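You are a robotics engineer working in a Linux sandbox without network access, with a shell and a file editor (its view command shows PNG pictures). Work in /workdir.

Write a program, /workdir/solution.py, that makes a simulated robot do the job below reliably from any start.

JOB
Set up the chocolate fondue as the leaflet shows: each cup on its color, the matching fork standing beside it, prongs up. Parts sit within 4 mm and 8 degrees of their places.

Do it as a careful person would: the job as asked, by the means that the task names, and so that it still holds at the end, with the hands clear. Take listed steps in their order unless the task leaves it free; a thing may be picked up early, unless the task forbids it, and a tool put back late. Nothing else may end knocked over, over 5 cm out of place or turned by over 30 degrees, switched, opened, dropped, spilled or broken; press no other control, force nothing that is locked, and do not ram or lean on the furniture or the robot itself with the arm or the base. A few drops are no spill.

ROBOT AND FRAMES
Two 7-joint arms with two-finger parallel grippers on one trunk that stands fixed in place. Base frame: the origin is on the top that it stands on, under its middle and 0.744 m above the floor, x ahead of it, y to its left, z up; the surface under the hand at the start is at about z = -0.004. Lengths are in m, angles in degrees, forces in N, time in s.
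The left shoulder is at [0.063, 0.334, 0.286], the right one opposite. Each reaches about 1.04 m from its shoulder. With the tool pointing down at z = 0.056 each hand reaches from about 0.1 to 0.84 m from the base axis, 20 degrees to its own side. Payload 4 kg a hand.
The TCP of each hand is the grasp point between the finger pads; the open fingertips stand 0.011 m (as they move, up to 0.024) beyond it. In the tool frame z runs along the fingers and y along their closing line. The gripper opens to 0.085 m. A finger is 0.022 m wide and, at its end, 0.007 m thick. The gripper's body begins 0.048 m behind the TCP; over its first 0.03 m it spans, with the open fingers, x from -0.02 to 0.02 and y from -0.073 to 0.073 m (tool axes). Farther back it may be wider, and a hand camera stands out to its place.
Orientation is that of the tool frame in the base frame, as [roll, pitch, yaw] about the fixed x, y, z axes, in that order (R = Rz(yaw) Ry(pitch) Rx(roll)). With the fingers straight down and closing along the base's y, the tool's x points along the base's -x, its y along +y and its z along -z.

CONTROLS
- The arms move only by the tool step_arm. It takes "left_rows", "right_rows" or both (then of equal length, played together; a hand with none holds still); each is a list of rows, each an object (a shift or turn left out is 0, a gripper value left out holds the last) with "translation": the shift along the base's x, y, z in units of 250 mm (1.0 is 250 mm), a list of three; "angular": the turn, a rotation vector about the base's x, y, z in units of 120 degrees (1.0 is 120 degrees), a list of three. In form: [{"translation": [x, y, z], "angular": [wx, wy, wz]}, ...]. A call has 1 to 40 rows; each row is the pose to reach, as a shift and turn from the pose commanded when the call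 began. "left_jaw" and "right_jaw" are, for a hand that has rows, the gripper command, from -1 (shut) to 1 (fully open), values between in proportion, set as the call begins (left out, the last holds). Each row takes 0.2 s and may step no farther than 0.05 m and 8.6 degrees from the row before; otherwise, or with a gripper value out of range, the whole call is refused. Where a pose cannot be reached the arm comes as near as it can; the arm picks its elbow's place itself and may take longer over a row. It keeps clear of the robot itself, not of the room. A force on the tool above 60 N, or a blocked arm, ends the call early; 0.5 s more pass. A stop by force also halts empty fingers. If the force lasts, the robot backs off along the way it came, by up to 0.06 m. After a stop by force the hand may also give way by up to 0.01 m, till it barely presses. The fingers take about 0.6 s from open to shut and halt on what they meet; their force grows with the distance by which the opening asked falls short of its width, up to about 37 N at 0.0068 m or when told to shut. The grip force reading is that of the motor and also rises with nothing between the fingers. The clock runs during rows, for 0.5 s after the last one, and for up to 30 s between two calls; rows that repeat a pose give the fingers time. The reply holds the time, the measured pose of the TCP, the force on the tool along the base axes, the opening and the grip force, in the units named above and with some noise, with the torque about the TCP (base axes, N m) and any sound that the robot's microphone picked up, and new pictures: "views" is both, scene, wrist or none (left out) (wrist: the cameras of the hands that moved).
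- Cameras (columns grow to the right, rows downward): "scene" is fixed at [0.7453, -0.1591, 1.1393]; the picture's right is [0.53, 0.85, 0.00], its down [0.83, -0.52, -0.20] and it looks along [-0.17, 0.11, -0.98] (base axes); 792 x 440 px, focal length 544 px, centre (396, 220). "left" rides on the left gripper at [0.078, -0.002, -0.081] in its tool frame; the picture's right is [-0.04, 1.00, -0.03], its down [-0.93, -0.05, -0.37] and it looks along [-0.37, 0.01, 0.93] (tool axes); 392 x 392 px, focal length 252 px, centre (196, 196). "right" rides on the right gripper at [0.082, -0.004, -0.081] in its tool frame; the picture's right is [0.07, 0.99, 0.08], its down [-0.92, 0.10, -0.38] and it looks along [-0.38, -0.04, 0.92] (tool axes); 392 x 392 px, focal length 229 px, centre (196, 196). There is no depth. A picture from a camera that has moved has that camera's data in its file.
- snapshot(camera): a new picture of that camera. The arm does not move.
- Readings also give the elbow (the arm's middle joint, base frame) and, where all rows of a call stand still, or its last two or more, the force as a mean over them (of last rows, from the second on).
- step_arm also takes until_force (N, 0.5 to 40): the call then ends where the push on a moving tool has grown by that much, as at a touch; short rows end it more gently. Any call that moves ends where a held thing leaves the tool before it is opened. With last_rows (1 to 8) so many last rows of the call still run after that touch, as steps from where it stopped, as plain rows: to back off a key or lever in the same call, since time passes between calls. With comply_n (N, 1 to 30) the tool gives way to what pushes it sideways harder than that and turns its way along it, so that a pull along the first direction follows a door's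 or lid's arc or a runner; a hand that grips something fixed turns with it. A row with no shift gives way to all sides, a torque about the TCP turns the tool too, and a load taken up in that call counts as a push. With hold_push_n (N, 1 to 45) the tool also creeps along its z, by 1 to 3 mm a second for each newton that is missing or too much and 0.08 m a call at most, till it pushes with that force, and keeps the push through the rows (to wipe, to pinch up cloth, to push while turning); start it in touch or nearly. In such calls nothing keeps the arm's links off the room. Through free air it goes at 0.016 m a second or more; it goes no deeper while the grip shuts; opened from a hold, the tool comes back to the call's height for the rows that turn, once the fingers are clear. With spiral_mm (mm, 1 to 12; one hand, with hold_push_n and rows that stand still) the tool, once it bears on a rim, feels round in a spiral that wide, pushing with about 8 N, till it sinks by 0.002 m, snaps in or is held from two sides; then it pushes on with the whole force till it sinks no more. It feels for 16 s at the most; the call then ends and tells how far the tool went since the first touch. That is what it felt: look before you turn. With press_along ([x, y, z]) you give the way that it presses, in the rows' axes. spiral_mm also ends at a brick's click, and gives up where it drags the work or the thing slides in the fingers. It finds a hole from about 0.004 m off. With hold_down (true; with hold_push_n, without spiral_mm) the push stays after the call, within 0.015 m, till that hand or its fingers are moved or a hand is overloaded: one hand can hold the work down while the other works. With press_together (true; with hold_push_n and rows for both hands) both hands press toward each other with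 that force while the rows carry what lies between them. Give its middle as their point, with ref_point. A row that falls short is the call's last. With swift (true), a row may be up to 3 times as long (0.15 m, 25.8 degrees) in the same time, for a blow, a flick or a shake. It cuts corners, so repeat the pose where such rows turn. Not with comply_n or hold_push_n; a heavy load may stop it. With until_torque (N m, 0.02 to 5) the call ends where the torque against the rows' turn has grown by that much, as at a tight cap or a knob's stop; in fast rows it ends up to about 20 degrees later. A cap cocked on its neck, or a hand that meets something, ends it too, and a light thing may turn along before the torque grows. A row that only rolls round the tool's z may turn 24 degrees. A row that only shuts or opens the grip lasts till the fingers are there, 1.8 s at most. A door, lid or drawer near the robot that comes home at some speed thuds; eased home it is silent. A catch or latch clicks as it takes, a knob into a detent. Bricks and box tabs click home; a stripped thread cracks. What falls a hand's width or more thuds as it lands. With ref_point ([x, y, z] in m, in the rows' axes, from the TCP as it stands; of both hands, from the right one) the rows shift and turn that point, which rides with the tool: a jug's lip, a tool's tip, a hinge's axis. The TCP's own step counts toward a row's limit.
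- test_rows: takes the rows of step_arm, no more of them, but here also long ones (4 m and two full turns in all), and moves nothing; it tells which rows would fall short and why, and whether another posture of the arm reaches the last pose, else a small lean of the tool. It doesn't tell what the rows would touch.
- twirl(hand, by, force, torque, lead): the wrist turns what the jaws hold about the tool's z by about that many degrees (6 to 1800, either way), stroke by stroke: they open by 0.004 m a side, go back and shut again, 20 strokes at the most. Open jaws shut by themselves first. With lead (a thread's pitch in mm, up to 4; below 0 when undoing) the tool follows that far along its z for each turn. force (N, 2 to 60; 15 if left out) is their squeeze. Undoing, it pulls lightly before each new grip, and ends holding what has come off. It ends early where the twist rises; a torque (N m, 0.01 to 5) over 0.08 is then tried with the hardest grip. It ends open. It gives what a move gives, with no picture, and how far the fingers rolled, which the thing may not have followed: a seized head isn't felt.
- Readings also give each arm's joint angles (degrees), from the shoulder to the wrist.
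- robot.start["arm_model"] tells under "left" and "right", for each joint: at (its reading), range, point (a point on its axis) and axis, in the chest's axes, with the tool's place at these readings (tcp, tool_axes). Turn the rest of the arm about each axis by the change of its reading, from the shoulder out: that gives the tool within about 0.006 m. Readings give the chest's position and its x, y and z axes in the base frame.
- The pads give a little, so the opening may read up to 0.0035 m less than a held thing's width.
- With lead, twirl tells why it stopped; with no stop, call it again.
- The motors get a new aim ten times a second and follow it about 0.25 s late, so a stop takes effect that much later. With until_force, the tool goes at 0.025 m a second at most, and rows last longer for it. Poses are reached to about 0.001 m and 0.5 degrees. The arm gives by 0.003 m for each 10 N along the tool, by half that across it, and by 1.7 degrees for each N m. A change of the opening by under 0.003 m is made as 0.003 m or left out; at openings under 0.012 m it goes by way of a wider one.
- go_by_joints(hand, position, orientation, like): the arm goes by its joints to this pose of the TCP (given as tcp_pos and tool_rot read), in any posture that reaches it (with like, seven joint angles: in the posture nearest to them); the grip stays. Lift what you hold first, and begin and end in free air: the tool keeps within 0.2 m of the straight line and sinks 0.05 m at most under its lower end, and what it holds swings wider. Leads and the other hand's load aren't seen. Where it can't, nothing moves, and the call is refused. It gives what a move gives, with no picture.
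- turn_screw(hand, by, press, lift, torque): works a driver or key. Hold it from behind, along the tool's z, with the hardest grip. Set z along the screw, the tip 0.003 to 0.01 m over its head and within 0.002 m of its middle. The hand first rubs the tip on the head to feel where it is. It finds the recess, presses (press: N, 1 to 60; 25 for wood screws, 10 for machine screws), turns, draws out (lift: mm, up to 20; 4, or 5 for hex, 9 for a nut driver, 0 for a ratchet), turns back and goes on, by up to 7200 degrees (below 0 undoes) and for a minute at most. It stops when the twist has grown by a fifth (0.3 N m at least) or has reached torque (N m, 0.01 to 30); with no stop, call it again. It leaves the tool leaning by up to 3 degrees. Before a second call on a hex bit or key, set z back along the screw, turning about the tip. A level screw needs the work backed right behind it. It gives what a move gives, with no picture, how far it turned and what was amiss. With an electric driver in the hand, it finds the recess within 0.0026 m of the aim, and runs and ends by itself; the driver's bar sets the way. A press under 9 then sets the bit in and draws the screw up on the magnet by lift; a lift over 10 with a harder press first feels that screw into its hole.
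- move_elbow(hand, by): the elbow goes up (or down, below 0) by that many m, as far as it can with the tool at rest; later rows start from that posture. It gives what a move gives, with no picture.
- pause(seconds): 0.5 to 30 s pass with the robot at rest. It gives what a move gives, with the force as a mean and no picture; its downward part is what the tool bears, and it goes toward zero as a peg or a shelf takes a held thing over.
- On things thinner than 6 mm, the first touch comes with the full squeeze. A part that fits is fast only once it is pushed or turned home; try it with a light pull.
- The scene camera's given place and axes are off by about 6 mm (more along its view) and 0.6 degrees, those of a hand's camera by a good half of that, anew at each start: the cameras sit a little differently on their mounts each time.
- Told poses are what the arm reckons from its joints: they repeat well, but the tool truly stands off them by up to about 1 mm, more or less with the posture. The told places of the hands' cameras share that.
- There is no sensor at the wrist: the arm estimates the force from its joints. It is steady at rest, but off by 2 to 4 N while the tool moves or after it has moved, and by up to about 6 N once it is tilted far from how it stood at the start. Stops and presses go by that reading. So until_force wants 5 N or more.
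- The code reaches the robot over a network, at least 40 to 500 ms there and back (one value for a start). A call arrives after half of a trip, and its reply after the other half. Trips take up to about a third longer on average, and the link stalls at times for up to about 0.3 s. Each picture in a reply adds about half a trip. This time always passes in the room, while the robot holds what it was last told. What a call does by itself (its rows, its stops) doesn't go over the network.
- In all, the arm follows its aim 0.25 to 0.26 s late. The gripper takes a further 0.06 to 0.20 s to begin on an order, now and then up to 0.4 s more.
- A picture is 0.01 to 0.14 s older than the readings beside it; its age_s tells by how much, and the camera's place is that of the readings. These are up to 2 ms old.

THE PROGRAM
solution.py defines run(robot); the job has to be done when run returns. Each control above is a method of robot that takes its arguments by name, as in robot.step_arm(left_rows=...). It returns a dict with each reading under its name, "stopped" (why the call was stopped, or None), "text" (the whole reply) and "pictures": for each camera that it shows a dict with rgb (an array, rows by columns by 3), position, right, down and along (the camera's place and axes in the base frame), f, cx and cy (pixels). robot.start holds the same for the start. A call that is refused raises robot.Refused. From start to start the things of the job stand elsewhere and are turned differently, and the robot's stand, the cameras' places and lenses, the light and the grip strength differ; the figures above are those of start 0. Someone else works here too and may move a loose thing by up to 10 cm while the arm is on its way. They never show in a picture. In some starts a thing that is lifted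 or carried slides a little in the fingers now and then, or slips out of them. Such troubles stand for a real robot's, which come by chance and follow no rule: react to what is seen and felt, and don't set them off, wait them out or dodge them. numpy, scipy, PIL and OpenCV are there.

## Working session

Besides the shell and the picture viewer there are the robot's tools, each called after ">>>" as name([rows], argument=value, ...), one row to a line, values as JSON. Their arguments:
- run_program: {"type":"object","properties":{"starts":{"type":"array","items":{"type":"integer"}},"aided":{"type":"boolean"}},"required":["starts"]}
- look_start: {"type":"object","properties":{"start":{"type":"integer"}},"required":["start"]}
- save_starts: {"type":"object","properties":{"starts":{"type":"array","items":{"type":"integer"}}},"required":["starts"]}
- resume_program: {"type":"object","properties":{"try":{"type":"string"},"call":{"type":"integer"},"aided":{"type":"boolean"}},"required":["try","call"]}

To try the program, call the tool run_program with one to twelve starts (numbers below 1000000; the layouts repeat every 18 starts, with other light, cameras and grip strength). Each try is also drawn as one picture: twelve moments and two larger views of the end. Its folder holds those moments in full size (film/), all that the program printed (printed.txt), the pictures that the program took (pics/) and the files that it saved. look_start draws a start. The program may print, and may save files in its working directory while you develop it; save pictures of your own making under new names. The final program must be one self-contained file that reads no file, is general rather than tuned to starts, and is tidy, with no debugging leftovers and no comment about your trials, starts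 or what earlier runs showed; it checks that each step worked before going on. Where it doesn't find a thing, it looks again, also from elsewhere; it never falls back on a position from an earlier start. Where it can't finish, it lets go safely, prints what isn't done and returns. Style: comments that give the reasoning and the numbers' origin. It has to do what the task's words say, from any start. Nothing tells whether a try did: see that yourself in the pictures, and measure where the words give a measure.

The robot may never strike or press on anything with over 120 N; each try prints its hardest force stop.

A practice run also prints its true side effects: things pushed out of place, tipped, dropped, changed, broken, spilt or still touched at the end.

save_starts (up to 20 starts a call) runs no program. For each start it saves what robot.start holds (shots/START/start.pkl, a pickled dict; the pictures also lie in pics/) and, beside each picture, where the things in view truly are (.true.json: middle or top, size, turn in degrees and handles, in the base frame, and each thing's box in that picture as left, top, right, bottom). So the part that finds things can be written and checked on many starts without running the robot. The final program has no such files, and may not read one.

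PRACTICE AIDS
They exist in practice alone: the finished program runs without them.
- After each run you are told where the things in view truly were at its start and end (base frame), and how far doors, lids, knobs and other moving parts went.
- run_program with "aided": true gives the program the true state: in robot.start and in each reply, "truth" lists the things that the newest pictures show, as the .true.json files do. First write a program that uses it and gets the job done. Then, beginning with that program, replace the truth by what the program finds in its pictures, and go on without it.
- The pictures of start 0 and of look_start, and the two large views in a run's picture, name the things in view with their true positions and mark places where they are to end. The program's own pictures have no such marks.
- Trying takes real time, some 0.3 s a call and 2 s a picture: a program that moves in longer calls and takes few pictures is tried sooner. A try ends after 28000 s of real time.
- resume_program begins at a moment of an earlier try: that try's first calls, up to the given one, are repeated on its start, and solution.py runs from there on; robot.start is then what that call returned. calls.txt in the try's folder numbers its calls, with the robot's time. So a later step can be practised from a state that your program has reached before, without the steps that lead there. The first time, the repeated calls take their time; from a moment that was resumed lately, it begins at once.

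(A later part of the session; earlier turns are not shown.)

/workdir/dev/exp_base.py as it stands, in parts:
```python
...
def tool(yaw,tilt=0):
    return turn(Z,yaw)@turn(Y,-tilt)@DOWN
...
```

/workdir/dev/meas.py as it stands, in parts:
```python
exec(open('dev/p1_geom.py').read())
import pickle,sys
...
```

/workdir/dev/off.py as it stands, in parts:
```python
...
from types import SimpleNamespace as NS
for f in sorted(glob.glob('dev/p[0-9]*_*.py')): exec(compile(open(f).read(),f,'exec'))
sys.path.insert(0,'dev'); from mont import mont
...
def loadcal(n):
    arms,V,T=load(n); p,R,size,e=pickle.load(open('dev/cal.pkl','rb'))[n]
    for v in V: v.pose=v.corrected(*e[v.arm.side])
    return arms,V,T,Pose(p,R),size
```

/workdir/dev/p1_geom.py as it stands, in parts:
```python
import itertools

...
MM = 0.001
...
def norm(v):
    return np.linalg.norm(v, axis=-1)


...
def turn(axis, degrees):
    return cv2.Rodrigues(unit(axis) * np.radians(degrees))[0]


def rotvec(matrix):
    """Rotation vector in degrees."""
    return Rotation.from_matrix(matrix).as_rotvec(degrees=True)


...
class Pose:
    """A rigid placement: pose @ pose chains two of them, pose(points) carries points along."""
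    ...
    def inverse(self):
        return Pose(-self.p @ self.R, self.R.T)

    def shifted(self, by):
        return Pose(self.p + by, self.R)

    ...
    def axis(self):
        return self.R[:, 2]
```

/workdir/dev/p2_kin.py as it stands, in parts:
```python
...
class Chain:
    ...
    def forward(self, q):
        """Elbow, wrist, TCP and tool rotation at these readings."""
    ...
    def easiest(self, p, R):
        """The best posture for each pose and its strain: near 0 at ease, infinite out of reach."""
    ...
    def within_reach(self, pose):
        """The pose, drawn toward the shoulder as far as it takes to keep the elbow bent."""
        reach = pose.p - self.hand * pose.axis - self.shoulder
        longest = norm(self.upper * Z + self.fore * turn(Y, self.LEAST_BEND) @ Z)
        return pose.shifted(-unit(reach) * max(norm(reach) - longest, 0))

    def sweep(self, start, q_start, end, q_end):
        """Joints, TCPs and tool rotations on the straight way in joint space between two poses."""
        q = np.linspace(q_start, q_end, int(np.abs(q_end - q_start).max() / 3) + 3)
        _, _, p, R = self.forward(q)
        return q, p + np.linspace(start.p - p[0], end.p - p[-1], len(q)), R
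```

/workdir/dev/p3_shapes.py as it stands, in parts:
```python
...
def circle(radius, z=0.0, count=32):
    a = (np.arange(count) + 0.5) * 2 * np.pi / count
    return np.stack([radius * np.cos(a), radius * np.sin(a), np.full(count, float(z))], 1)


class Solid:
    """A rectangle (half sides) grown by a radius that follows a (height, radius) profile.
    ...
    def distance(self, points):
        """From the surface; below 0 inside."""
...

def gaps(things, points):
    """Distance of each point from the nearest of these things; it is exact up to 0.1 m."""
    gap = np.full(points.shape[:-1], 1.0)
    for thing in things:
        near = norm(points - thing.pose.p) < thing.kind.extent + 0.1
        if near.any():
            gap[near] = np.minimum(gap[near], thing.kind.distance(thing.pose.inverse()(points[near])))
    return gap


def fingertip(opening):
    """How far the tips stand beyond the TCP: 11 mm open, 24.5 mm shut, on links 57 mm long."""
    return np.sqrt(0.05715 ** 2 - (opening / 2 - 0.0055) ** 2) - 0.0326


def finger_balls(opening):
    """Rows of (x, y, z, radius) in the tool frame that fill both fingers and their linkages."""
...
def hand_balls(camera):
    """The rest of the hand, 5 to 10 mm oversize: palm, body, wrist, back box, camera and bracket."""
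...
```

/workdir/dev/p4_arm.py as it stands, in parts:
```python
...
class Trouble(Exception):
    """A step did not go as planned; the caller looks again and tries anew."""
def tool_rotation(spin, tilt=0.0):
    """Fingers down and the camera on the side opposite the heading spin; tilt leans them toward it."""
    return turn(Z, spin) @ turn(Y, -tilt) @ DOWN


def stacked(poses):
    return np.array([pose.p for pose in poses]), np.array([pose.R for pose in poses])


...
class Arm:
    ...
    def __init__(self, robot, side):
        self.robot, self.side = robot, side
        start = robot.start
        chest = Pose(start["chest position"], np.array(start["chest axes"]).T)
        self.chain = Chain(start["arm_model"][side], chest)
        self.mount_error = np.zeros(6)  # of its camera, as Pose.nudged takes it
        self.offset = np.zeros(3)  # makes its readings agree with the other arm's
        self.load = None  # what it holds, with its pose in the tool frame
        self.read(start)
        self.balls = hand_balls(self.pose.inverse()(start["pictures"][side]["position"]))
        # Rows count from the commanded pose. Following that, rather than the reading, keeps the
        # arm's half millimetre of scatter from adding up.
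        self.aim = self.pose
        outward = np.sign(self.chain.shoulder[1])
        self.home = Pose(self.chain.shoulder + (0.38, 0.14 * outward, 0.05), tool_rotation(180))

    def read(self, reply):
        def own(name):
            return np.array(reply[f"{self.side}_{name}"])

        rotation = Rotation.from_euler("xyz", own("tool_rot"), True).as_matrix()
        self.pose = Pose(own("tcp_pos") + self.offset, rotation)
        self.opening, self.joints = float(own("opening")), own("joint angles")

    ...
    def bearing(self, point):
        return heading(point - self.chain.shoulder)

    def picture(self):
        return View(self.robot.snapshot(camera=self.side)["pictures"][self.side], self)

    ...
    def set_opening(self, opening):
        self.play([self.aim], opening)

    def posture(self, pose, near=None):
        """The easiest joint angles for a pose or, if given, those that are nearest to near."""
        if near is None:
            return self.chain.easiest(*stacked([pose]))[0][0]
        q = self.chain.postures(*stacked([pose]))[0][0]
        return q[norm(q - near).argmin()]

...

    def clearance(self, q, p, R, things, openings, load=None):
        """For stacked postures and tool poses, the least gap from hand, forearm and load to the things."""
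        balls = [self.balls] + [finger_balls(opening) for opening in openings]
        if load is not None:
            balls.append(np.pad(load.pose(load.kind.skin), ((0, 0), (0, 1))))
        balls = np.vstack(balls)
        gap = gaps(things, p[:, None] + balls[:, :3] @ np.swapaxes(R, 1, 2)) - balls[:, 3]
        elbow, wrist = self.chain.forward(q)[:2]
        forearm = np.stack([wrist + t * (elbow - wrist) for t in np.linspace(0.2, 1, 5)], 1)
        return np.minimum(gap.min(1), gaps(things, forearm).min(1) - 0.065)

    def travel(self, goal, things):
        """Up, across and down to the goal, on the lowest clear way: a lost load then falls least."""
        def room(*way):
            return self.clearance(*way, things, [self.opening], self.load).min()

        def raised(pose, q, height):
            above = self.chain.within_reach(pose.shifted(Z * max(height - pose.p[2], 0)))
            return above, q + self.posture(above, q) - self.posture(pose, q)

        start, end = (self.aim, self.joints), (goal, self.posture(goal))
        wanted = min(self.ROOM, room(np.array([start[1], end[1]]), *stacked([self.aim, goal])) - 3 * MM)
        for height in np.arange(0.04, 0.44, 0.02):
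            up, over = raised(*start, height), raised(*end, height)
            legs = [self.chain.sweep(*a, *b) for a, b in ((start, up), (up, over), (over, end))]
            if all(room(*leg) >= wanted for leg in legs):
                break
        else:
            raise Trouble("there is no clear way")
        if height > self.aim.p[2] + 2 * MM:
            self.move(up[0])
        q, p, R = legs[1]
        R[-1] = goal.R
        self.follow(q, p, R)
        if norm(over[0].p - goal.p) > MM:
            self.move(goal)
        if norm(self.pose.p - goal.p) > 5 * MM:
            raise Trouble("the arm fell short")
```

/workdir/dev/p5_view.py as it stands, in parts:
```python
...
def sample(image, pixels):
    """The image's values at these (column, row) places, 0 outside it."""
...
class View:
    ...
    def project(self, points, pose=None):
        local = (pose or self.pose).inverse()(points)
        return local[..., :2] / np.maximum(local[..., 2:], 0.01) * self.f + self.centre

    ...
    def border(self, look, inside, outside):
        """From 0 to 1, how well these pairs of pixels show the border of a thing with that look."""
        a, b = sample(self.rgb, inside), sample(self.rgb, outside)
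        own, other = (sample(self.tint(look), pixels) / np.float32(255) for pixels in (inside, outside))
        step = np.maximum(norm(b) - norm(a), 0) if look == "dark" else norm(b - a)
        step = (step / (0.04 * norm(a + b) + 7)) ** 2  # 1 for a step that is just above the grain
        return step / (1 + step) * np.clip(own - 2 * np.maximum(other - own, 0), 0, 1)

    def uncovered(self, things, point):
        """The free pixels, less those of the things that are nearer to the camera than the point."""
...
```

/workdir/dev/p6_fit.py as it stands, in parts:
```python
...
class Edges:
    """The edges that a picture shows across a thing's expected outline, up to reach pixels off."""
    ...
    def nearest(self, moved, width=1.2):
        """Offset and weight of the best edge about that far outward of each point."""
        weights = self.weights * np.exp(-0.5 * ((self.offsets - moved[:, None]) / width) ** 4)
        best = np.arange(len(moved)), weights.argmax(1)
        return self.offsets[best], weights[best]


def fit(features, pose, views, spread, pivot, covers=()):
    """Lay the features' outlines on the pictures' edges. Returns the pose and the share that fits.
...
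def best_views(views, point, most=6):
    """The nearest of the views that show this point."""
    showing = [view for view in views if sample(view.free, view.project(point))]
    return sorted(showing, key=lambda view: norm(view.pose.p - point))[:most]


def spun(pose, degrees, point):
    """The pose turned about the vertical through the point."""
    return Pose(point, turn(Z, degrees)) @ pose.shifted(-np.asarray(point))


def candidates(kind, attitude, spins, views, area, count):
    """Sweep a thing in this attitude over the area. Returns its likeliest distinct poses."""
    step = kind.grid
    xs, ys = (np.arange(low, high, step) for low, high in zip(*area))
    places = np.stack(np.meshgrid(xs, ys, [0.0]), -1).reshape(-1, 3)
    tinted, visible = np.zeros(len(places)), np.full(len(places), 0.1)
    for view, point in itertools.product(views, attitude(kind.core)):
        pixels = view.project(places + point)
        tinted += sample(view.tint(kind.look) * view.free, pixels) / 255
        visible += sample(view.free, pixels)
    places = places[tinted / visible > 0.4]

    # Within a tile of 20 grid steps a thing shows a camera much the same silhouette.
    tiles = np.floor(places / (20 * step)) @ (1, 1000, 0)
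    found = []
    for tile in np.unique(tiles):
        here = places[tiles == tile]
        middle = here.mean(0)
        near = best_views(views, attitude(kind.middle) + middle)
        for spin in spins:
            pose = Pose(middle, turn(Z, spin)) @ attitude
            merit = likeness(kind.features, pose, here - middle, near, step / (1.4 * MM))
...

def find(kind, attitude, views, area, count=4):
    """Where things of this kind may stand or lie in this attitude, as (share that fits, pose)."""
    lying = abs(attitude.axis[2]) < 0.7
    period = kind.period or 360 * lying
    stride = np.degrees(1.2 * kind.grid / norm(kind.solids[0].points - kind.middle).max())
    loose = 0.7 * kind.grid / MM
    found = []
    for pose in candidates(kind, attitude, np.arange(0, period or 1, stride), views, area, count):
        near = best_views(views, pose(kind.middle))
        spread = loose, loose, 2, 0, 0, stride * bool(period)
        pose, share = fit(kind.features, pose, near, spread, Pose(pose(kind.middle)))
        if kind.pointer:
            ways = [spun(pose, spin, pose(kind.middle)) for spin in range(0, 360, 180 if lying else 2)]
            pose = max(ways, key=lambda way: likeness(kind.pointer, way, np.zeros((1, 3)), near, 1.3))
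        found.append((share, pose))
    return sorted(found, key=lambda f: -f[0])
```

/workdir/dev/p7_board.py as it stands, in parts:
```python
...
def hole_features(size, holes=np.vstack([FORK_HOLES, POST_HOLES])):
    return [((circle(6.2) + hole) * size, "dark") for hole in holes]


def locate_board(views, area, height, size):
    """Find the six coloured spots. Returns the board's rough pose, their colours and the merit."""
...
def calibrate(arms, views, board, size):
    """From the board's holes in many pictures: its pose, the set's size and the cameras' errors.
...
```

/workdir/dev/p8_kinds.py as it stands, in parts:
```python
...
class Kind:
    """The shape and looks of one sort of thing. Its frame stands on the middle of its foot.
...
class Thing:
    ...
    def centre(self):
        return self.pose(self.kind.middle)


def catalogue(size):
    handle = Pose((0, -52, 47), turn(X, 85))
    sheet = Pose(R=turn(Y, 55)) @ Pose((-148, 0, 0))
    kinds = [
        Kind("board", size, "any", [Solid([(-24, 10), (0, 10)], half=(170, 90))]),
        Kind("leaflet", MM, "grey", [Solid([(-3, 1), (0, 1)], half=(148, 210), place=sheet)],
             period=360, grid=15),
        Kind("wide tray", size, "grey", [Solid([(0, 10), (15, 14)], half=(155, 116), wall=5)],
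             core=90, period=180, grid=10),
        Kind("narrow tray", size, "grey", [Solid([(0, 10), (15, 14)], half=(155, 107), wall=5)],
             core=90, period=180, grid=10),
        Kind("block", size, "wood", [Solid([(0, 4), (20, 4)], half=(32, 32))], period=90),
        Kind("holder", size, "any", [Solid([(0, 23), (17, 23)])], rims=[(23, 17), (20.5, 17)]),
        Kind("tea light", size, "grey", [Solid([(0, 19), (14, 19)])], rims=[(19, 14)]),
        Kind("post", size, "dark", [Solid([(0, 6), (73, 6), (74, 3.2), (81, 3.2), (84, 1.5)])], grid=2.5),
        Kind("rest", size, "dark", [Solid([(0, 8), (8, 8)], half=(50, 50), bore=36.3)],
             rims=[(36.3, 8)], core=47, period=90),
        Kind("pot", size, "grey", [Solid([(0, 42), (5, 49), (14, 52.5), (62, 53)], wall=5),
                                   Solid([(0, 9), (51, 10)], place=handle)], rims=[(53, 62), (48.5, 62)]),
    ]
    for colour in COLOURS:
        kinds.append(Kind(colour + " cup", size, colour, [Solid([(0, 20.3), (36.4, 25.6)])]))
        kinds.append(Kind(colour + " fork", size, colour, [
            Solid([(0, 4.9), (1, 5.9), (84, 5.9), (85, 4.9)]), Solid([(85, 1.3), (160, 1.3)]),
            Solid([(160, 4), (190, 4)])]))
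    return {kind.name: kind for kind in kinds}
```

View /workdir/pics/m.png

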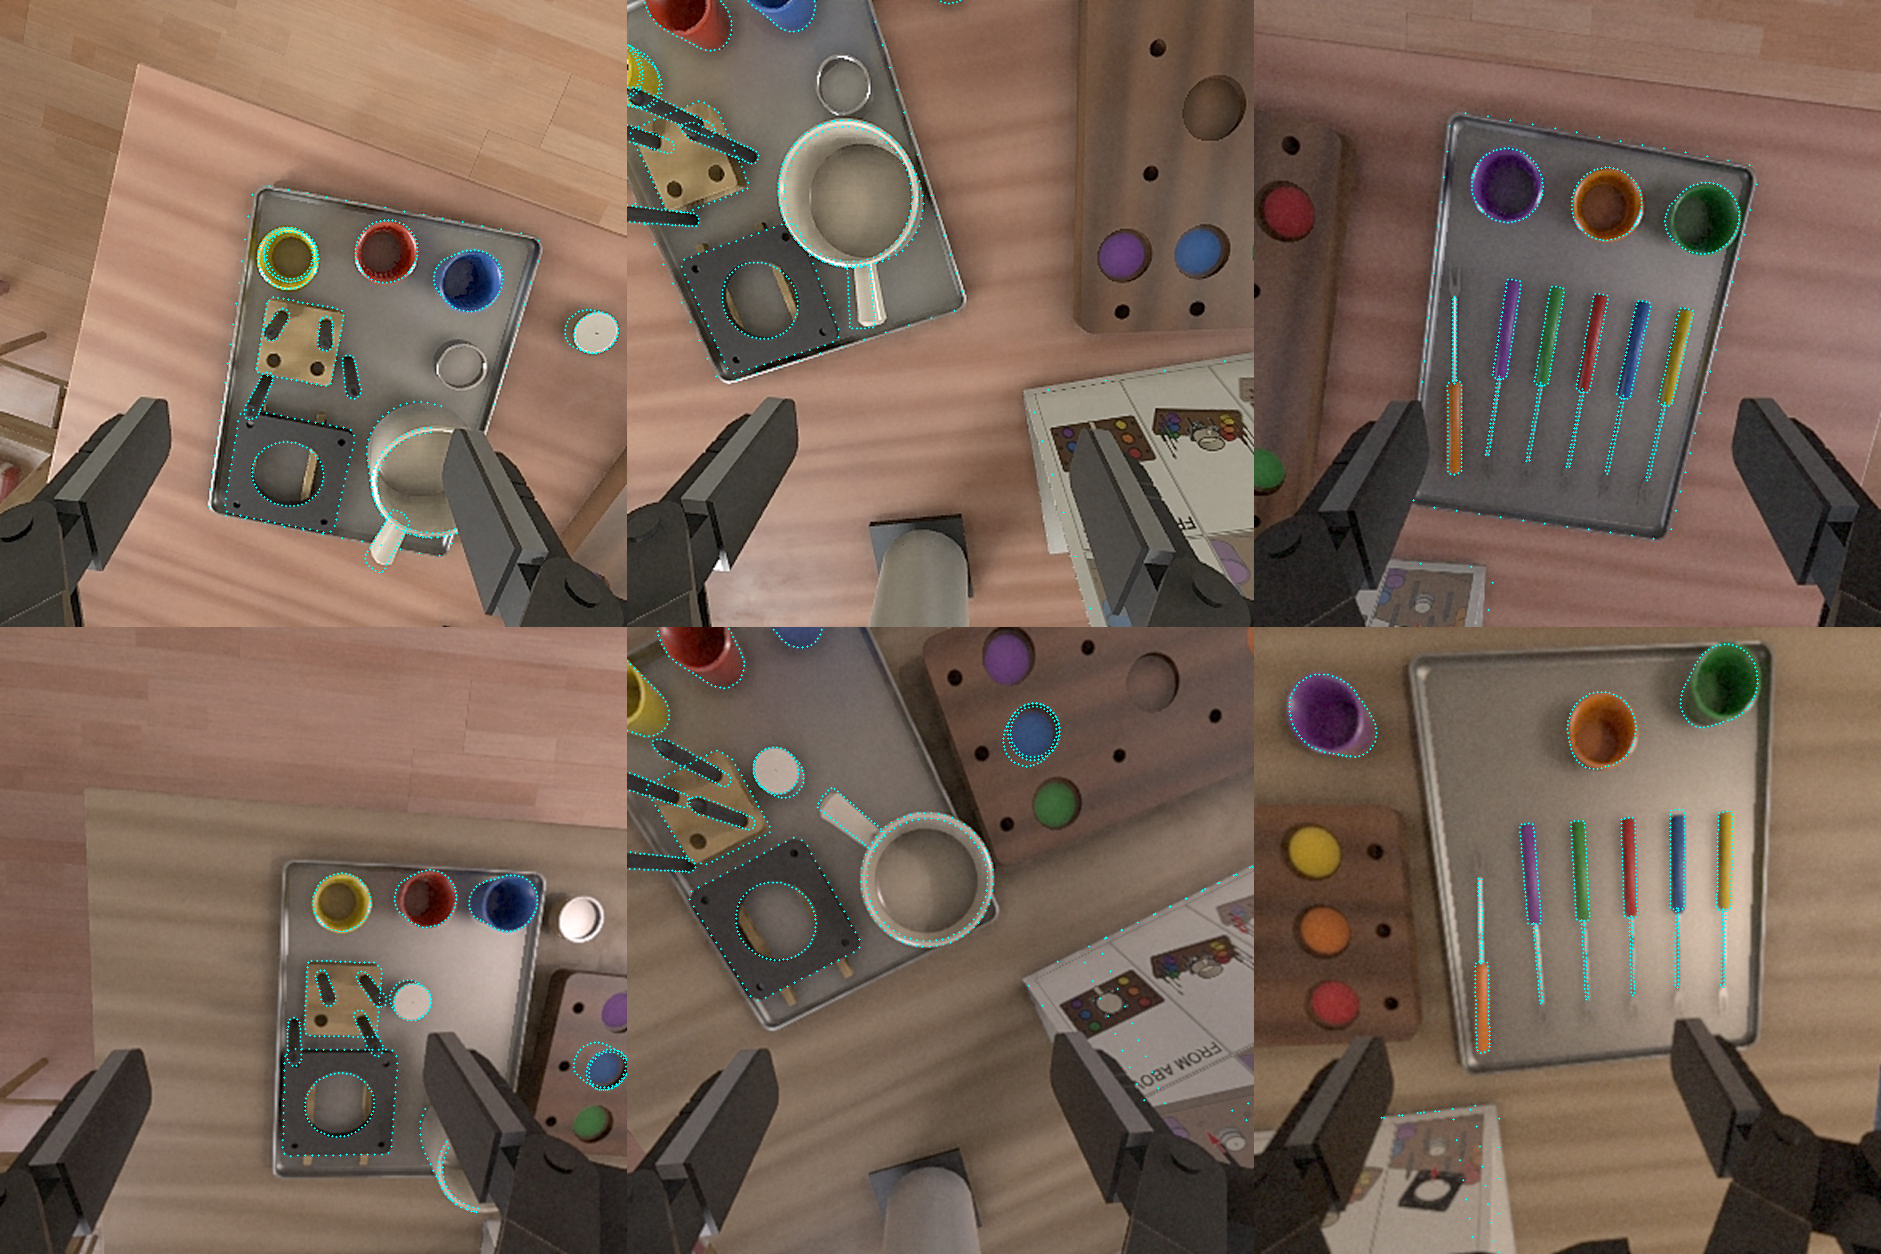

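```bash
cd /workdir && python3 - <<'E'
s=open('dev/p5_view.py').read()
s=s.replace('''        step = np.maximum(norm(b) - norm(a), 0) if look == "dark" else norm(b - a)
''','''        step = np.maximum(norm(b) - norm(a), 0) if look == "dark" else norm(b - a)
        if look in ("grey", "any"):  # steel on steel shows only as a thin line
            step = np.maximum(step, norm(2 * sample(self.rgb, (inside + outside) / 2) - a - b))
''')
open('dev/p5_view.py','w').write(s)
s=open('dev/p1_geom.py').read()
s=s.replace("    return np.linalg.norm(v, axis=-1)\n","    return np.sqrt(np.einsum(\"...i,...i\", v, v))\n")
open('dev/p1_geom.py','w').write(s)
E
cat > dev/t_shape.py <<'E'
exec(open('dev/off.py').read())
def S(*a,**k): return Solid(*a,**k).points
MODELS={
'cup':([20.3,25.,36.4],lambda x,l:[(S([(0,x[0]),(x[2],x[1])]),l)]),
'fork':([5.9,85],lambda x,l:[(S([(0,x[0]-1),(1,x[0]),(x[1]-1,x[0]),(x[1],x[0]-1)]),l)]),
'holder':([23,20.5,17],lambda x,l:[(circle(x[0],x[2]),'any'),(circle(x[1],x[2]),'any')]),
'tea light':([19,14],lambda x,l:[(circle(x[0],x[1]),'any')]),
'post':([6,73,3.2,84],lambda x,l:[(S([(0,x[0]),(x[1],x[0]),(x[3],x[2])]),l)]),
'rest':([50,8,36.3],lambda x,l:[(S([(0,x[1]),(8,x[1])],half=(x[0],x[0])),l),(circle(x[2],8),'any')]),
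'pot':([42,52.5,53,48.5,61,47,85,9,10,51],lambda x,l:[(S([(0,x[0]),(5,(x[0]+2*x[1])/3),(14,x[1]),(x[4],x[2])]),l),(circle(x[2],x[4]),'any'),(circle(x[3],x[4]),'any'),(S([(0,x[7]),(x[9],x[8])],place=Pose((0,-52,x[5]),turn(X,x[6]))),'any')]),
'block':([32,20],lambda x,l:[(S([(0,4),(x[1],4)],half=(x[0],x[0])),l)]),
'wide tray':([155,116,15,10],lambda x,l:[(S([(0,x[3]),(x[2],14)],half=x[:2]),l)]),
'narrow tray':([155,107,15,10],lambda x,l:[(S([(0,x[3]),(x[2],14)],half=x[:2]),l)]),
'leaflet':([148,210,55],lambda x,l:[(S([(-3,1),(0,1)],half=x[:2],place=Pose(R=turn(Y,x[2]))@Pose((-x[0],0,0))),l)]),
}
D={n:loadcal(n) for n in (92,94,100,101,107)}
for name in sys.argv[1].split(','):
    x0,f=MODELS[name]; res=[]
    for n,(arms,V,T,B,size) in D.items():
        K=catalogue(size); table=B.p[2]-24*size
        for kn,k in K.items():
            if not kn.endswith(name) or kn.split()[0] in('blue','purple','green','orange'): continue
            tt=[x for x in T if kn.split()[0] in x['name'].split() and kn.split()[-1]==x['name'].split()[-1]]
            z=table+(0 if 'tray' in name or name=='leaflet' else 4*size); area=((.15,-.68),(.8,0)) if 'narrow' in name else ((.15,-.3),(.4,.3)) if name=='leaflet' else ((.3,.1),(.8,.68))
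            if tt: c=np.array(tt[0]['centre'][:2]); w=.07 if name=='fork' else .03 if name=='pot' else .008; area=(c-w,c+w); z=table+round((tt[0]['foot_top_z'][0]-table)/size/4)*4*size
            att=Pose((-k.middle[2],0,z+5.9*size),turn(Y,90)) if name=='fork' else Pose((0,0,z))
            q,p=find(k,att,V,area,2)[0]; p.p[2]=att.p[2]
            near=best_views(V,p(k.middle),8) if name!='leaflet' else V; sz=k.size
            def build(y): return [(a*sz,l) for a,l in f(y[3:],k.look)],spun(p,y[2],p(k.middle)).shifted([y[0]*MM,y[1]*MM,0])
            y=np.array([0,0,0]+x0,float); y0=y.copy()
            for it in range(4):
                F,P=build(y); M=[]
                for v in near:
                    for i,ft in enumerate(F):
                        e=Edges([ft],P,v,v.free,8); o,w=e.nearest(np.zeros(len(e.points)),(5 if name=='leaflet' else 2) if it<2 else 1.2); M.append((v,i,e.pixels+e.normals*o[:,None],e.normals,w))
                def r(y):
                    F,P=build(y)
                    return np.concatenate([(y-y0)*.2]+[((v.project(P(F[i][0]))@nn.T).max(0)-(uv*nn).sum(1))*w for v,i,uv,nn,w in M if len(w)])
                y=least_squares(r,y,loss='soft_l1',f_scale=.5,diff_step=None,max_nfev=8).x
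            res.append([*y[3:],size*1000])
    print(name,np.median(res,0).round(1),np.std(res,0).round(1))
    if name=='leaflet': print(np.round(res,2))
E
python3 dev/t_shape.py "cup,fork,holder,tea light,post,rest" > /tmp/s1 & python3 dev/t_shape.py "pot,block,wide tray,narrow tray,leaflet"; wait; cat /tmp/s1
```

```text
pot [25.8 51.5 53.2 48.9 62.5 44.4 87.6  8.8 10.7 50.6  1. ] [7.2 0.3 0.2 0.1 0.3 2.4 2.1 0.8 1.7 0.5 0. ]
block [31.8 15.7  1. ] [0.1 0.4 0. ]
wide tray [154.8 116.1  12.7   7.5   1. ] [0.4 0.9 0.5 1.7 0. ]
narrow tray [155.5 108.1  14.1   7.7   1. ] [ 0.9  1.2  0.8 11.8  0. ]
leaflet [148.  210.3  55.2   1. ] [0.6 0.3 0.8 0. ]
[[148.01 210.45  55.77   0.96]
 [147.77 209.6   55.21   0.93]
 [148.01 210.4   55.12   0.93]
 [148.   209.91  57.14   0.99]
 [146.43 210.34  55.07   0.97]]
cup [19.6 24.6 36.1  1. ] [0.9 0.6 0.9 0. ]
fork [ 5.5 84.2  1. ] [0.9 0.6 0. ]
holder [23.3 20.  16.2  1. ] [0.2 0.2 0.6 0. ]
tea light [18.9 15.6  1. ] [0.1 0.8 0. ]
post [ 5.8 73.3  1.7 83.1  1. ] [0.1 1.6 0.7 2.1 0. ]
rest [48.5  9.2 37.3  1. ] [0.3 0.5 0.1 0. ]
```

```bash
cd /workdir && python3 - <<'E'
s=open('dev/p8_kinds.py').read()
for a,b in [('Pose((0, -52, 47), turn(X, 85))','Pose((0, -52, 45), turn(X, 88))'),('[(0, 10), (15, 14)]','[(0, 8), (14, 14)]'),('(155, 107)','(155, 108)'),('(20, 4)]','(16, 4)]'),
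 ('rims=[(23, 17), (20.5, 17)]','rims=[(23.2, 16.5), (20.1, 16.5)]'),('(14, 19)])], rims=[(19, 14)]','(15.6, 19)])], rims=[(19, 15.6)]'),
 ('[(0, 8), (8, 8)], half=(50, 50), bore=36.3','[(0, 9), (8, 9)], half=(49, 49), bore=37'),('(36.3, 8)','(37, 8)'),('(0, 42), (5, 49), (14, 52.5)','(0, 36), (5, 45), (14, 51.5)'),('(51, 10)','(51, 10.5)'),('(48.5, 62)','(49, 62)'),
 ('(0, 20.3), (36.4, 25.6)','(0, 19.9), (36.2, 25)'),('"holder", size, "any"','"holder", size, "grey"'),
 ('''    kinds = [
''','''    kinds = [
        Kind("table", MM, "any", [Solid([(-50, 0), (0, 0)], half=(2000, 2000))]),
''')]:
    assert a in s,a; s=s.replace(a,b)
open('dev/p8_kinds.py','w').write(s)

s=open('dev/p3_shapes.py').read()
a=s.index('def gaps'); b=s.index('def fingertip')
s=s[:a]+'''def gaps(things, points, radii=0.0):
    """For each set of points or balls, its least distance from each thing; exact up to 4 cm."""
    columns = []
    for thing in things:
        gap = np.ones(points.shape[:-1])
        near = norm(points - thing.pose.p) - radii < thing.kind.extent + 0.04
        if near.any():
            gap[near] = thing.kind.distance(thing.pose.inverse()(points[near]))
        columns.append(np.min(gap - radii, -1))
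    return np.stack(columns, -1)


'''+s[b:]
open('dev/p3_shapes.py','w').write(s)

s=open('dev/p4_arm.py').read()
a=s.index('    def clearance'); b=s.index("        if height > self.aim.p[2]")
s=s[:a]+'''    def clearance(self, q, p, R, things, openings, load=None):
        """For stacked postures and tool poses, the gap from hand, forearm and load to each thing."""
        balls = [self.balls] + [finger_balls(opening) for opening in openings]
        if load is not None:
            balls.append(np.pad(load.pose(load.kind.skin), ((0, 0), (0, 1))))
        balls = np.vstack(balls)
        elbow, wrist = self.chain.forward(q)[:2]
        forearm = np.stack([wrist + t * (elbow - wrist) for t in np.linspace(0.2, 1, 5)], 1)
        centres = np.hstack([p[:, None] + balls[:, :3] @ np.swapaxes(R, 1, 2), forearm])
        return gaps(things, centres, np.append(balls[:, 3], [0.065] * 5))

    def travel(self, goal, things):
        """Up, across and down to the goal, on the lowest clear way: a lost load then falls least."""
        def raised(pose, q, height):
            above = self.chain.within_reach(pose.shifted(Z * max(height - pose.p[2], 0)))
            return above, q + self.posture(above, q) - self.posture(pose, q)

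        start, end = (self.aim, self.joints), (goal, self.posture(goal))
        for height in np.arange(min(self.aim.p[2], goal.p[2]), 0.46, 0.015):
            up, over = raised(*start, height), raised(*end, height)
            legs = [self.chain.sweep(*a, *b) for a, b in ((start, up), (up, over), (end, over))]
            rise, across, fall = (self.clearance(*leg, things, [self.opening], self.load) for leg in legs)
            if across.min() > self.ROOM and all(np.all((gap > 0) | (gap[0] < 0.01)) for gap in (rise, fall)):
                break
        else:
            raise Trouble("there is no clear way")
'''+s[b:]
open('dev/p4_arm.py','w').write(s)

s=open('dev/p6_fit.py').read()
s=s.replace('def candidates(kind, attitude, spins, views, area, count):','def candidates(kind, attitude, spins, views, area, others, count):')
s=s.replace('''    places = places[tinted / visible > 0.4]
''','''    places = places[tinted / visible > 0.4]
    foot = attitude(kind.middle) * (1, 1, 0) + Z * attitude.p[2]
    places = places[gaps(others, (places + foot + Z * 4 * MM)[:, None]).min(1) > 0]
''')
s=s.replace('def find(kind, attitude, views, area, count=4):','def find(kind, attitude, views, area, others, count=5):').replace('views, area, count):\n        near','views, area, others, count):\n        near')
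s=s.replace('''        found.append((share, pose))
''','''            spread = 4, 4, 0.5, 0, 0, 3
            pose, share = fit(kind.features + kind.pointer, pose, near, spread, Pose(pose(kind.middle)))
        found.append((share, pose))
''')
open('dev/p6_fit.py','w').write(s)
E
cat > dev/p9_scene.py <<'E'
# ---------------------------------------------------------------- what stands where

class Part(Thing):
    """A thing with a seat on the board, into which it sinks by so much and with so much play (mm)."""

    def __init__(self, kind, seat, sink, play):
        super().__init__(kind, None)
        self.seat = Pose(np.multiply(seat, kind.size))
        self.sink, self.play = sink * kind.size, play * MM
        self.sort = kind.name.split()[-1]
        self.seated = False
        self.failed = []  # tool poses at which taking it went wrong


class Scene:
    """Keeps the poses of all things on the table, as the two hand cameras find them."""

    AREA = np.array([(0.15, -0.68), (0.85, 0.68)])  # all that the hands can reach
    SURE = 0.4  # a true fit has over half of its outline on edges, a false one under a third

    def __init__(self, arms):
        self.arms, self.kinds, self.parts = arms, catalogue(0.965 * MM), []
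        self.board, self.table, self.trays = None, 0.0, []
        # Until all is found, keep over the tallest part and off a leaflet anywhere between the arms.
        self.fixtures = [Thing(self.kinds["table"], Pose((0, 0, 0.09)))] + [
            Thing(self.kinds["leaflet"], Pose((0.36, y, 0))) for y in (-0.1, 0.1)]

    def things(self, without=None):
        return self.fixtures + [p for p in self.parts if p is not without and p.pose is not None]

    def travel(self, arm, goal):
        """Only one arm is out at a time, so they can't meet."""
        for other in self.arms:
            if other is not arm and norm(other.pose.p - other.home.p) > 0.02:
                other.travel(other.home, self.things())
        arm.travel(goal, self.things())

    def look_at(self, arm, point, distance, spin=0, tilt=-12):
        """Take a picture from as near to this standpoint as the arm comes. Returns one view or none.

        Spin 0 has the camera on the far side. The part of its picture that the fingers leave free
        looks 12 degrees inward, so tilt -12 looks straight down."""
        changes = np.array(list(itertools.product(
            range(-60, 61, 20), range(-24, 25, 8), (-0.06, -0.03, 0, 0.05, 0.1, 0.15))))
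        R = np.array([tool_rotation(arm.bearing(point) + 180 + spin + s, tilt + t) for s, t, _ in changes])
        sight = arm.camera + np.outer(distance + changes[:, 2], turn(Y, -12) @ Z)
        p = point - np.einsum("nij,nj->ni", R, sight)
        q, cost = arm.chain.easiest(p, R)
        cost += np.abs(changes) @ (1 / 30, 1 / 12, 1 / 0.05)
        cost[arm.clearance(q, p, R, self.things(), [arm.opening], arm.load).min(1) < 0.025] = np.inf
        best = cost.argmin()
        if np.isinf(cost[best]):
            return []
        self.travel(arm, Pose(p[best], R[best]))
        return [arm.picture()]

    def look_around(self, point, distance=0.28, arm=None):
        """Pictures of one place from three sides."""
        arm = arm or min(self.arms, key=lambda arm: norm(arm.chain.shoulder - point))
        if arm.load is None:
            arm.set_opening(arm.FULL_OPENING)
        return [view for spin, tilt in ((-80, 8), (0, -20), (80, 8))
                for view in self.look_at(arm, point, distance, spin, tilt)]

    def look_over_half(self, arm, spin=0):
        """Overlapping pictures of the half of the table on this arm's side."""
        side = np.sign(arm.chain.shoulder[1])
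        return [view for x, y in ((0.42, 0.46), (0.6, 0.46), (0.6, 0.25), (0.42, 0.25), (0.52, 0.02))
                for view in self.look_at(arm, np.array([x, side * y, 0]), 0.34, spin)]

    def survey(self, spin):
        """Find the board, calibrate the cameras on it, and then find everything else."""
        size, views = self.kinds["board"].size, []
        for arm in self.arms:
            views += self.look_over_half(arm, spin)
            board, colours, merit = locate_board(views, self.AREA, 0.012, size)
            if merit < 0.3:
                raise Trouble("the board is not to be seen")
            # Turns and tilts tell the camera's errors from the board's pose.
            for turned, tilt in ((-110, -12), (-70, 15), (0, -35), (70, 15), (110, -12)):
                views += self.look_at(arm, board.p, 0.26, turned, tilt)
            views += self.look_at(arm, np.array([0.34, 0, 0.03]), 0.38, -arm.bearing(board.p), 15)
        board, size, share = calibrate(self.arms, views, board.shifted(6 * MM * Z), size)
        if share < 0.6:
            raise Trouble("the board's holes are not to be seen")

        kinds = catalogue(size)
        self.kinds, self.table = kinds, board.p[2] - 24 * size
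        self.board = Thing(kinds["board"], board)
        self.fixtures = [Thing(kinds["table"], Pose(self.table * Z)), self.board]
        self.parts = (  # in the leaflet's order
            [Part(kinds[f"{c} cup"], well - 6 * Z, 6, 2) for c, well in zip(colours, WELLS)]
            + [Part(kinds["holder"], -6 * Z, 6, 1), Part(kinds["tea light"], -3 * Z, 14, 1.3)]
            + [Part(kinds["post"], hole - 16 * Z, 16, 1.2) for hole in POST_HOLES]
            + [Part(kinds["rest"], 58 * Z, 10, 1.8), Part(kinds["pot"], 66 * Z, 0, 2)]
            + [Part(kinds[f"{c} fork"], hole - 18 * Z, 18, 1.2) for c, hole in zip(colours, FORK_HOLES)])
        # The plain steel holder comes last, when the other round things are ruled out.
        for part in sorted(self.parts, key=lambda part: (part.sort == "holder", part.sort == "light")):
            self.find_part(part, views, self.AREA, self.attitudes(part)[:1])
        self.find_fixtures(views)

    def find_fixtures(self, views):
        """The leaflet stands between the arms; the trays and the posts' block lie under parts."""
        def around(sorts, reach):
            places = [part.centre[:2] for part in self.parts if part.sort in sorts and part.pose]
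            return np.median(places, 0) + [[-reach], [reach]] if places else self.AREA

        for name, level, area in (("leaflet", 0, [(0.15, -0.3), (0.42, 0.3)]),
                                  ("narrow tray", 0, around(["fork"], 0.09)),
                                  ("wide tray", 0, around(["pot", "rest"], 0.16)),
                                  ("block", 4, around(["post"], 0.06))):
            kind = self.kinds[name]
            attitude = Pose((self.table + level * kind.size) * Z)
            for share, pose in find(kind, attitude, views, area, self.fixtures[:1], 3)[:1]:
                if share > 0.3:
                    self.fixtures.append(Thing(kind, pose))
        self.trays = [thing for thing in self.fixtures if "tray" in thing.kind.name]
        for part in self.parts:
            if part.pose:
                self.set_on_floor(part)

    def floor(self, point):
        """The height of the board, tray or table under this point."""
        for thing, level in [(self.board, 0)] + [(tray, 4 * tray.kind.size) for tray in self.trays]:
            if np.all(np.abs(thing.pose.inverse()(point)[:2]) < thing.kind.solids[0].half[:2] + 0.01):
                return self.board.pose.p[2] if thing is self.board else self.table + level
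        return self.table

    def set_on_floor(self, part):
        """The floor's height is better known than a fitted one. The rest starts on strips 8 mm high."""
        over = part.pose(part.kind.solids[0].points)[:, 2].min() - self.floor(part.centre)
        for level in (0, 8 * part.kind.size):
            if abs(over - level) < 3 * MM:
                part.pose = part.pose.shifted((level - over) * Z)

    def attitudes(self, part):
        """The ways it can rest at the height of a tray's floor, the likeliest first."""
        kind, level = part.kind, self.table + 4 * part.kind.size
        upright = Pose((level + 8 * kind.size * (part.sort == "rest")) * Z)
        lying = Pose((-kind.middle[2], 0, level + kind.solids[0].radii.max()), turn(Y, 90))
        return {"fork": [lying], "post": [upright, lying]}.get(part.sort, [upright])

    def find_part(self, part, views, area, attitudes):
        found = [one for attitude in attitudes
                 for one in find(part.kind, attitude, views, area, self.things(without=part))]
        share, pose = max(found, key=lambda one: one[0], default=(0, None))
        part.pose = pose if share > self.SURE else None

    def search(self, part, near):
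        """Look for a part around this point, and then all over the table."""
        part.pose = None
        if near is not None:
            near = np.append(near[:2], self.table)
            area = near[:2] + [[-0.17], [0.17]]
            self.find_part(part, self.look_around(near, 0.32), area, self.attitudes(part))
        for spin, arm in itertools.product((50, -50), self.arms):
            if part.pose is None:
                self.find_part(part, self.look_over_half(arm, spin), self.AREA, self.attitudes(part))
        if part.pose is None:
            raise Trouble("it is not to be found")
        self.set_on_floor(part)

    def refit(self, part, views, spread):
        """Fit a part near its pose, leaving out what other parts hide. Returns pose and share."""
        others = [other for other in self.parts if other is not part and other.pose]
        covers = [view.uncovered(others, part.centre) for view in views]
        features = part.kind.features + part.kind.pointer
        return fit(features, part.pose, views, spread, Pose(part.centre), covers)

    def check_board(self, view):
        """Bring the board's pose up to date from the holes that are still open."""
        filled = [part.seat.p[:2] for part in self.parts if part.seated]
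        features = [feature for feature in hole_features(self.board.kind.size)
                    if all(norm(feature[0].mean(0)[:2] - seat) > MM for seat in filled)]
        load = view.arm.load
        covering = [p for p in self.parts if p.pose] + [Thing(load.kind, view.arm.pose @ load.pose)]
        board = self.board.pose
        pose, share = fit(features, board, [view], (1.5, 1.5, 0, 0, 0, 0.5), board,
                          [view.uncovered(covering, None)])
        if share > self.SURE:
            self.move_board(pose)
        return share > self.SURE

    def move_board(self, pose):
        change = pose @ self.board.pose.inverse()
        for thing in [self.board] + [part for part in self.parts if part.seated]:
            thing.pose = change @ thing.pose


E
cat > dev/pa_plan.py <<'E'
# ---------------------------------------------------------------- choosing how to take a part

HOVER = 0.06  # the hand stops this far over a part or seat to look at it

Grasp = collections.namedtuple("Grasp", "tool width opening cost")  # tool: in the part's frame
Plan = collections.namedtuple("Plan", "cost arm grasp")


def grasps(part):
    """The ways to hold a part, leaving out those that its symmetry repeats."""
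    size = part.kind.size

    def grasp(contact, depth, width, spin, tilt, spare, cost):
        """The fingertips reach depth beyond the contact; they come in with spare more than width."""
        R = tool_rotation(spin, tilt)
        tcp = np.multiply(contact, size) + (depth * size - fingertip(width * size)) * R[:, 2]
        return Grasp(Pose(tcp, R), width * size, width * size + spare * MM, cost + 12 / spare)

    def rod(height):
        """For a lying rod, a corner of each fingertip comes to 0.7 mm over the floor."""
        return [grasp(height * Z, (5.2 - 11.5 * np.cos(np.radians(tilt))) / np.sin(np.radians(tilt)),
                      11.8, 0, sense * tilt, spare, (90 - tilt) / 40)
                for tilt in (40, 45, 50, 56, 62, 70, 80, 90) for sense in (1, -1) for spare in (14, 8, 4)]

    def from_above(height, depth, width, tilts):
        return [grasp(height * Z, depth, width, 0, tilt, spare, abs(tilt) / 10)
                for tilt in tilts for spare in (16, 7)]

    if part.sort == "cup":
        options = from_above(35, 16, 51, (0, -12, 12, -24, 24))
    elif part.sort == "holder":  # the fingertips stay over the 6 mm that sink into the board
        options = from_above(12, 4.3, 45.5, (0, -6, 6))
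    elif part.sort == "light":
        options = from_above(12, 4.5, 36.5, (0, -6, 6))
    elif part.sort == "post":
        options = from_above(62, 8, 11.8, (0, -10, 10, -20, 20)) if part.pose.axis[2] > 0.7 else rod(52)
    elif part.sort == "rest":  # by one of its sides, with a finger in the big hole
        options = [grasp((0, 46.5, 4), 3.2, 21, spin, 0, spare, 0)
                   for spin in (0, 180) for spare in (16, 8)]
    elif part.sort == "pot":  # by its wall, since it would swing down on its handle
        options = [grasp(turn(Z, around) @ (0, 51, 48), 12, 6, around + flip, tilt, 20, abs(tilt) / 6)
                   for around in range(-135, 136, 15) for flip in (0, 180) for tilt in (0, -12, 12)]
    else:
        options = rod(64)
    return options


def equivalents(kind, pose):
    """The turns about its axis after which a thing is the same; a lying rod keeps its roll."""
    period = kind.period or (15 if abs(pose.axis[2]) > 0.7 else 180)
    return [Pose(R=turn(Z, spin)) for spin in range(0, 360, 360 if kind.name == "pot" else period)]


def rate(arm, tools, grasp, things):
    """The cost of coming down to each tool pose: strain of the arm plus nearness to things."""
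    p, R = stacked(tools)
    q, cost = arm.chain.easiest(p, R)
    cost = (cost + arm.chain.easiest(p + HOVER * Z, R)[1]) / 2
    ok = np.isfinite(cost) & (R[:, 2, 2] < 0.05)
    cost[~ok] = np.inf
    if ok.any():
        gap = np.min([arm.clearance(q[ok], p[ok] + lift * Z, R[ok], things, [grasp.opening])
                      for lift in (0, 0.012, 0.03)], 0)
        # The fingers' balls are a little oversize, so a slight overlap is only costly.
        cost[ok] += np.where(gap > -3 * MM, 4 * np.exp(-np.maximum(gap, -0.01) / (4 * MM)), np.inf).sum(1)
    return cost


def placings(arm, part, grasp, goal, things):
    """The tool poses that bring a part so held to the goal, and their costs."""
    tools = [goal @ turned @ grasp.tool for turned in equivalents(part.kind, goal)]
    return tools, rate(arm, tools, grasp, things)


def plan(arms, part, start, goal, things):
    """The best arm and grasp to bring a part from one pose to another, or None."""
    best = Plan(np.inf, None, None)
    for arm, grasp in itertools.product(arms, grasps(part)):
        own_gap = part.kind.distance(grasp.tool(arm.balls[:, :3])) - arm.balls[:, 3]
        if grasp.cost > best.cost or own_gap.min() < 0:
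            continue
        holds = [turned @ grasp.tool for turned in equivalents(part.kind, start)]
        tools = [start @ hold for hold in holds]
        cost = grasp.cost + rate(arm, tools, grasp, things)
        for failed in part.failed:
            cost += [4 * (norm(t.p - failed.p) < 0.01 and norm(rotvec(t.R @ failed.R.T)) < 20) for t in tools]
        if cost.min() < best.cost:
            total = cost.min() + placings(arm, part, grasp, goal, things)[1].min()
            if total < best.cost:
                best = Plan(total, arm, grasp._replace(tool=holds[cost.argmin()]))
    return best if best.arm else None


E
sed -i 's/^import itertools/import collections\nimport itertools/' dev/p1_geom.py
python3 - <<'E'
s=open('dev/p4_arm.py').read()
s=s.replace('''        self.balls = hand_balls(self.pose.inverse()(start["pictures"][side]["position"]))
''','''        self.camera = self.pose.inverse()(start["pictures"][side]["position"])
        self.balls = hand_balls(self.camera)
''')
open('dev/p4_arm.py','w').write(s)
E
sed -i "s#dev/p\[0-9\]\*_\*.py#dev/p[0-9a-z]_*.py#" dev/off.py
cat > dev/t_scene.py <<'E'
exec(open('dev/off.py').read())
def mkscene(n):
    fake,V,T=load(n); st=pickle.load(open('shots/0/start.pkl','rb'))
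    arms=[Arm(NS(start=st),s) for s in('left','right')]
    for v in V: v.arm=arms[v.arm.side=='right']
    sc=Scene(arms); sc.look_at=lambda *a,**k:[]; sc.look_over_half=lambda arm,spin=0:[v for v in V if v.arm is arm]
    return sc,V,T
_find=find; LOG=[]
def find(kind,*a,**k):
    F=_find(kind,*a,**k); LOG.append('%s %.2f/%.2f'%(kind.name[:3]+kind.name.split()[-1][0],F[0][0] if F else 0,F[1][0] if len(F)>1 else 0)); return F
if __name__=='__main__':
  for n in map(int,sys.argv[1:]):
    sc,V,T=mkscene(n); t=time.time(); LOG.clear(); sc.survey(0); bad=[]
    for p in sc.parts:
        k=p.kind; name=k.name
        if p.pose is None: bad.append(name+' MISSING'); continue
        tt=[x for x in T if name.split()[0] in x['name'].split() and name.split()[-1]==x['name'].split()[-1]]
        c=p.pose((0,-25*k.size*(name=='pot'),k.height/2))
        if tt:
            e=min((c-x['centre'] for x in tt),key=norm)*1000
            if norm(e)>1.6: bad.append(f'{name} {e.round(1)}')
    print(n,'%.0fs'%(time.time()-t),bad,' '.join(l for l in LOG if l[3] in 'hlt' or float(l.split()[-1][:4])<.55))
    pickle.dump((sc.kinds['board'].size,sc.table,[(f.kind.name,f.pose.p,f.pose.R) for f in sc.fixtures],[(p.kind.name,p.pose and (p.pose.p,p.pose.R),p.seat.p,p.sink,p.play) for p in sc.parts]),open(f'dev/scene{n}.pkl','wb'))
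E
python3 dev/t_scene.py 91 92 94 96 > /tmp/s1 2>&1 & python3 dev/t_scene.py 100 101 102 106 107; wait; cat /tmp/s1
```

```text
100 45s ['orange cup [-0.6  1.7 -0.2]', 'pot [-1.6  0.5 -0.3]', 'red fork [-0.8  1.4 -0.5]', 'orange fork [-0.9  1.3 -0.5]', 'yellow fork [-0.4  0.4 -4.2]'] teal 0.79/0.61 holh 0.71/0.47 leal 0.26/0.24 nart 0.52/0.39 widt 0.57/0.30
101 47s ['orange cup [ 1.4  1.3 -0.9]', 'yellow cup [ 0.7  1.9 -0.9]'] resr 0.54/0.33 teal 0.71/0.69 holh 0.71/0.39 leal 0.69/0.22 nart 0.75/0.38 widt 0.66/0.41
102 41s ['purple cup MISSING'] grec 0.49/0.17 purc 0.34/0.23 teal 0.80/0.57 holh 0.67/0.43 leal 0.68/0.23 nart 0.53/0.39 widt 0.64/0.43
106 40s ['yellow fork [-1.  -1.  -3.5]'] teal 0.79/0.61 holh 0.68/0.47 leal 0.22/0.20 nart 0.57/0.51 widt 0.49/0.30
107 31s ['yellow cup [-2.8  0.6 -0. ]', 'holder [-1.5  0.8  0.6]'] orac 0.50/0.30 yelc 0.52/0.32 teal 0.83/0.71 holh 0.74/0.42 leal 0.20/0.17 nart 0.50/0.46 widt 0.56/0.37
91 47s ['red cup [ 1.   1.8 -0.1]', 'yellow cup [ 0.6  2.5 -0.1]', 'holder [-1.7 -1.5  0.1]', 'post [ 290.7 -637.2    0.4]', 'post [ 307.6 -653.     0.7]', 'post [ 325.2 -670.4    0.9]'] redc 0.53/0.14 posp 0.52/0.50 posp 0.50/0.50 posp 0.50/0.49 resr 0.46/0.25 teal 0.82/0.67 holh 0.65/0.47 leal 0.40/0.16 nart 0.54/0.38 widt 0.61/0.39 blob 0.14/0.09
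92 40s ['yellow fork [ 0.1 -1.7 -0.3]'] bluc 0.44/0.15 posp 0.53/0.43 posp 0.43/0.41 resr 0.49/0.29 teal 0.69/0.48 holh 0.64/0.40 leal 0.26/0.14 nart 0.53/0.48 widt 0.49/0.33
94 38s ['orange cup [ 2.   0.1 -0.4]', 'yellow cup [1.8 1.1 0.6]', 'green cup [ 3.1 -0.4 -0.4]', 'purple cup MISSING', 'post [0.1 2.4 0.9]', 'red fork [ 1.2 -1.6  0.3]', 'orange fork [ 1.9 -1.9  0.3]', 'yellow fork [ 1.3 -2.6 -2.8]'] redc 0.48/0.27 orac 0.47/0.34 yelc 0.47/0.26 purc 0.39/0.12 teal 0.82/0.63 holh 0.71/0.50 leal 0.29/0.13 nart 0.57/0.43 widt 0.67/0.40
96 46s ['orange cup [-0.3  1.9  0.2]', 'green cup [-0.1  1.7  0.2]'] redc 0.53/0.23 orac 0.53/0.31 yelc 0.53/0.25 grec 0.53/0.08 teal 0.70/0.66 holh 0.73/0.47 leal 0.21/0.20 nart 0.56/0.48 widt 0.72/0.47
```

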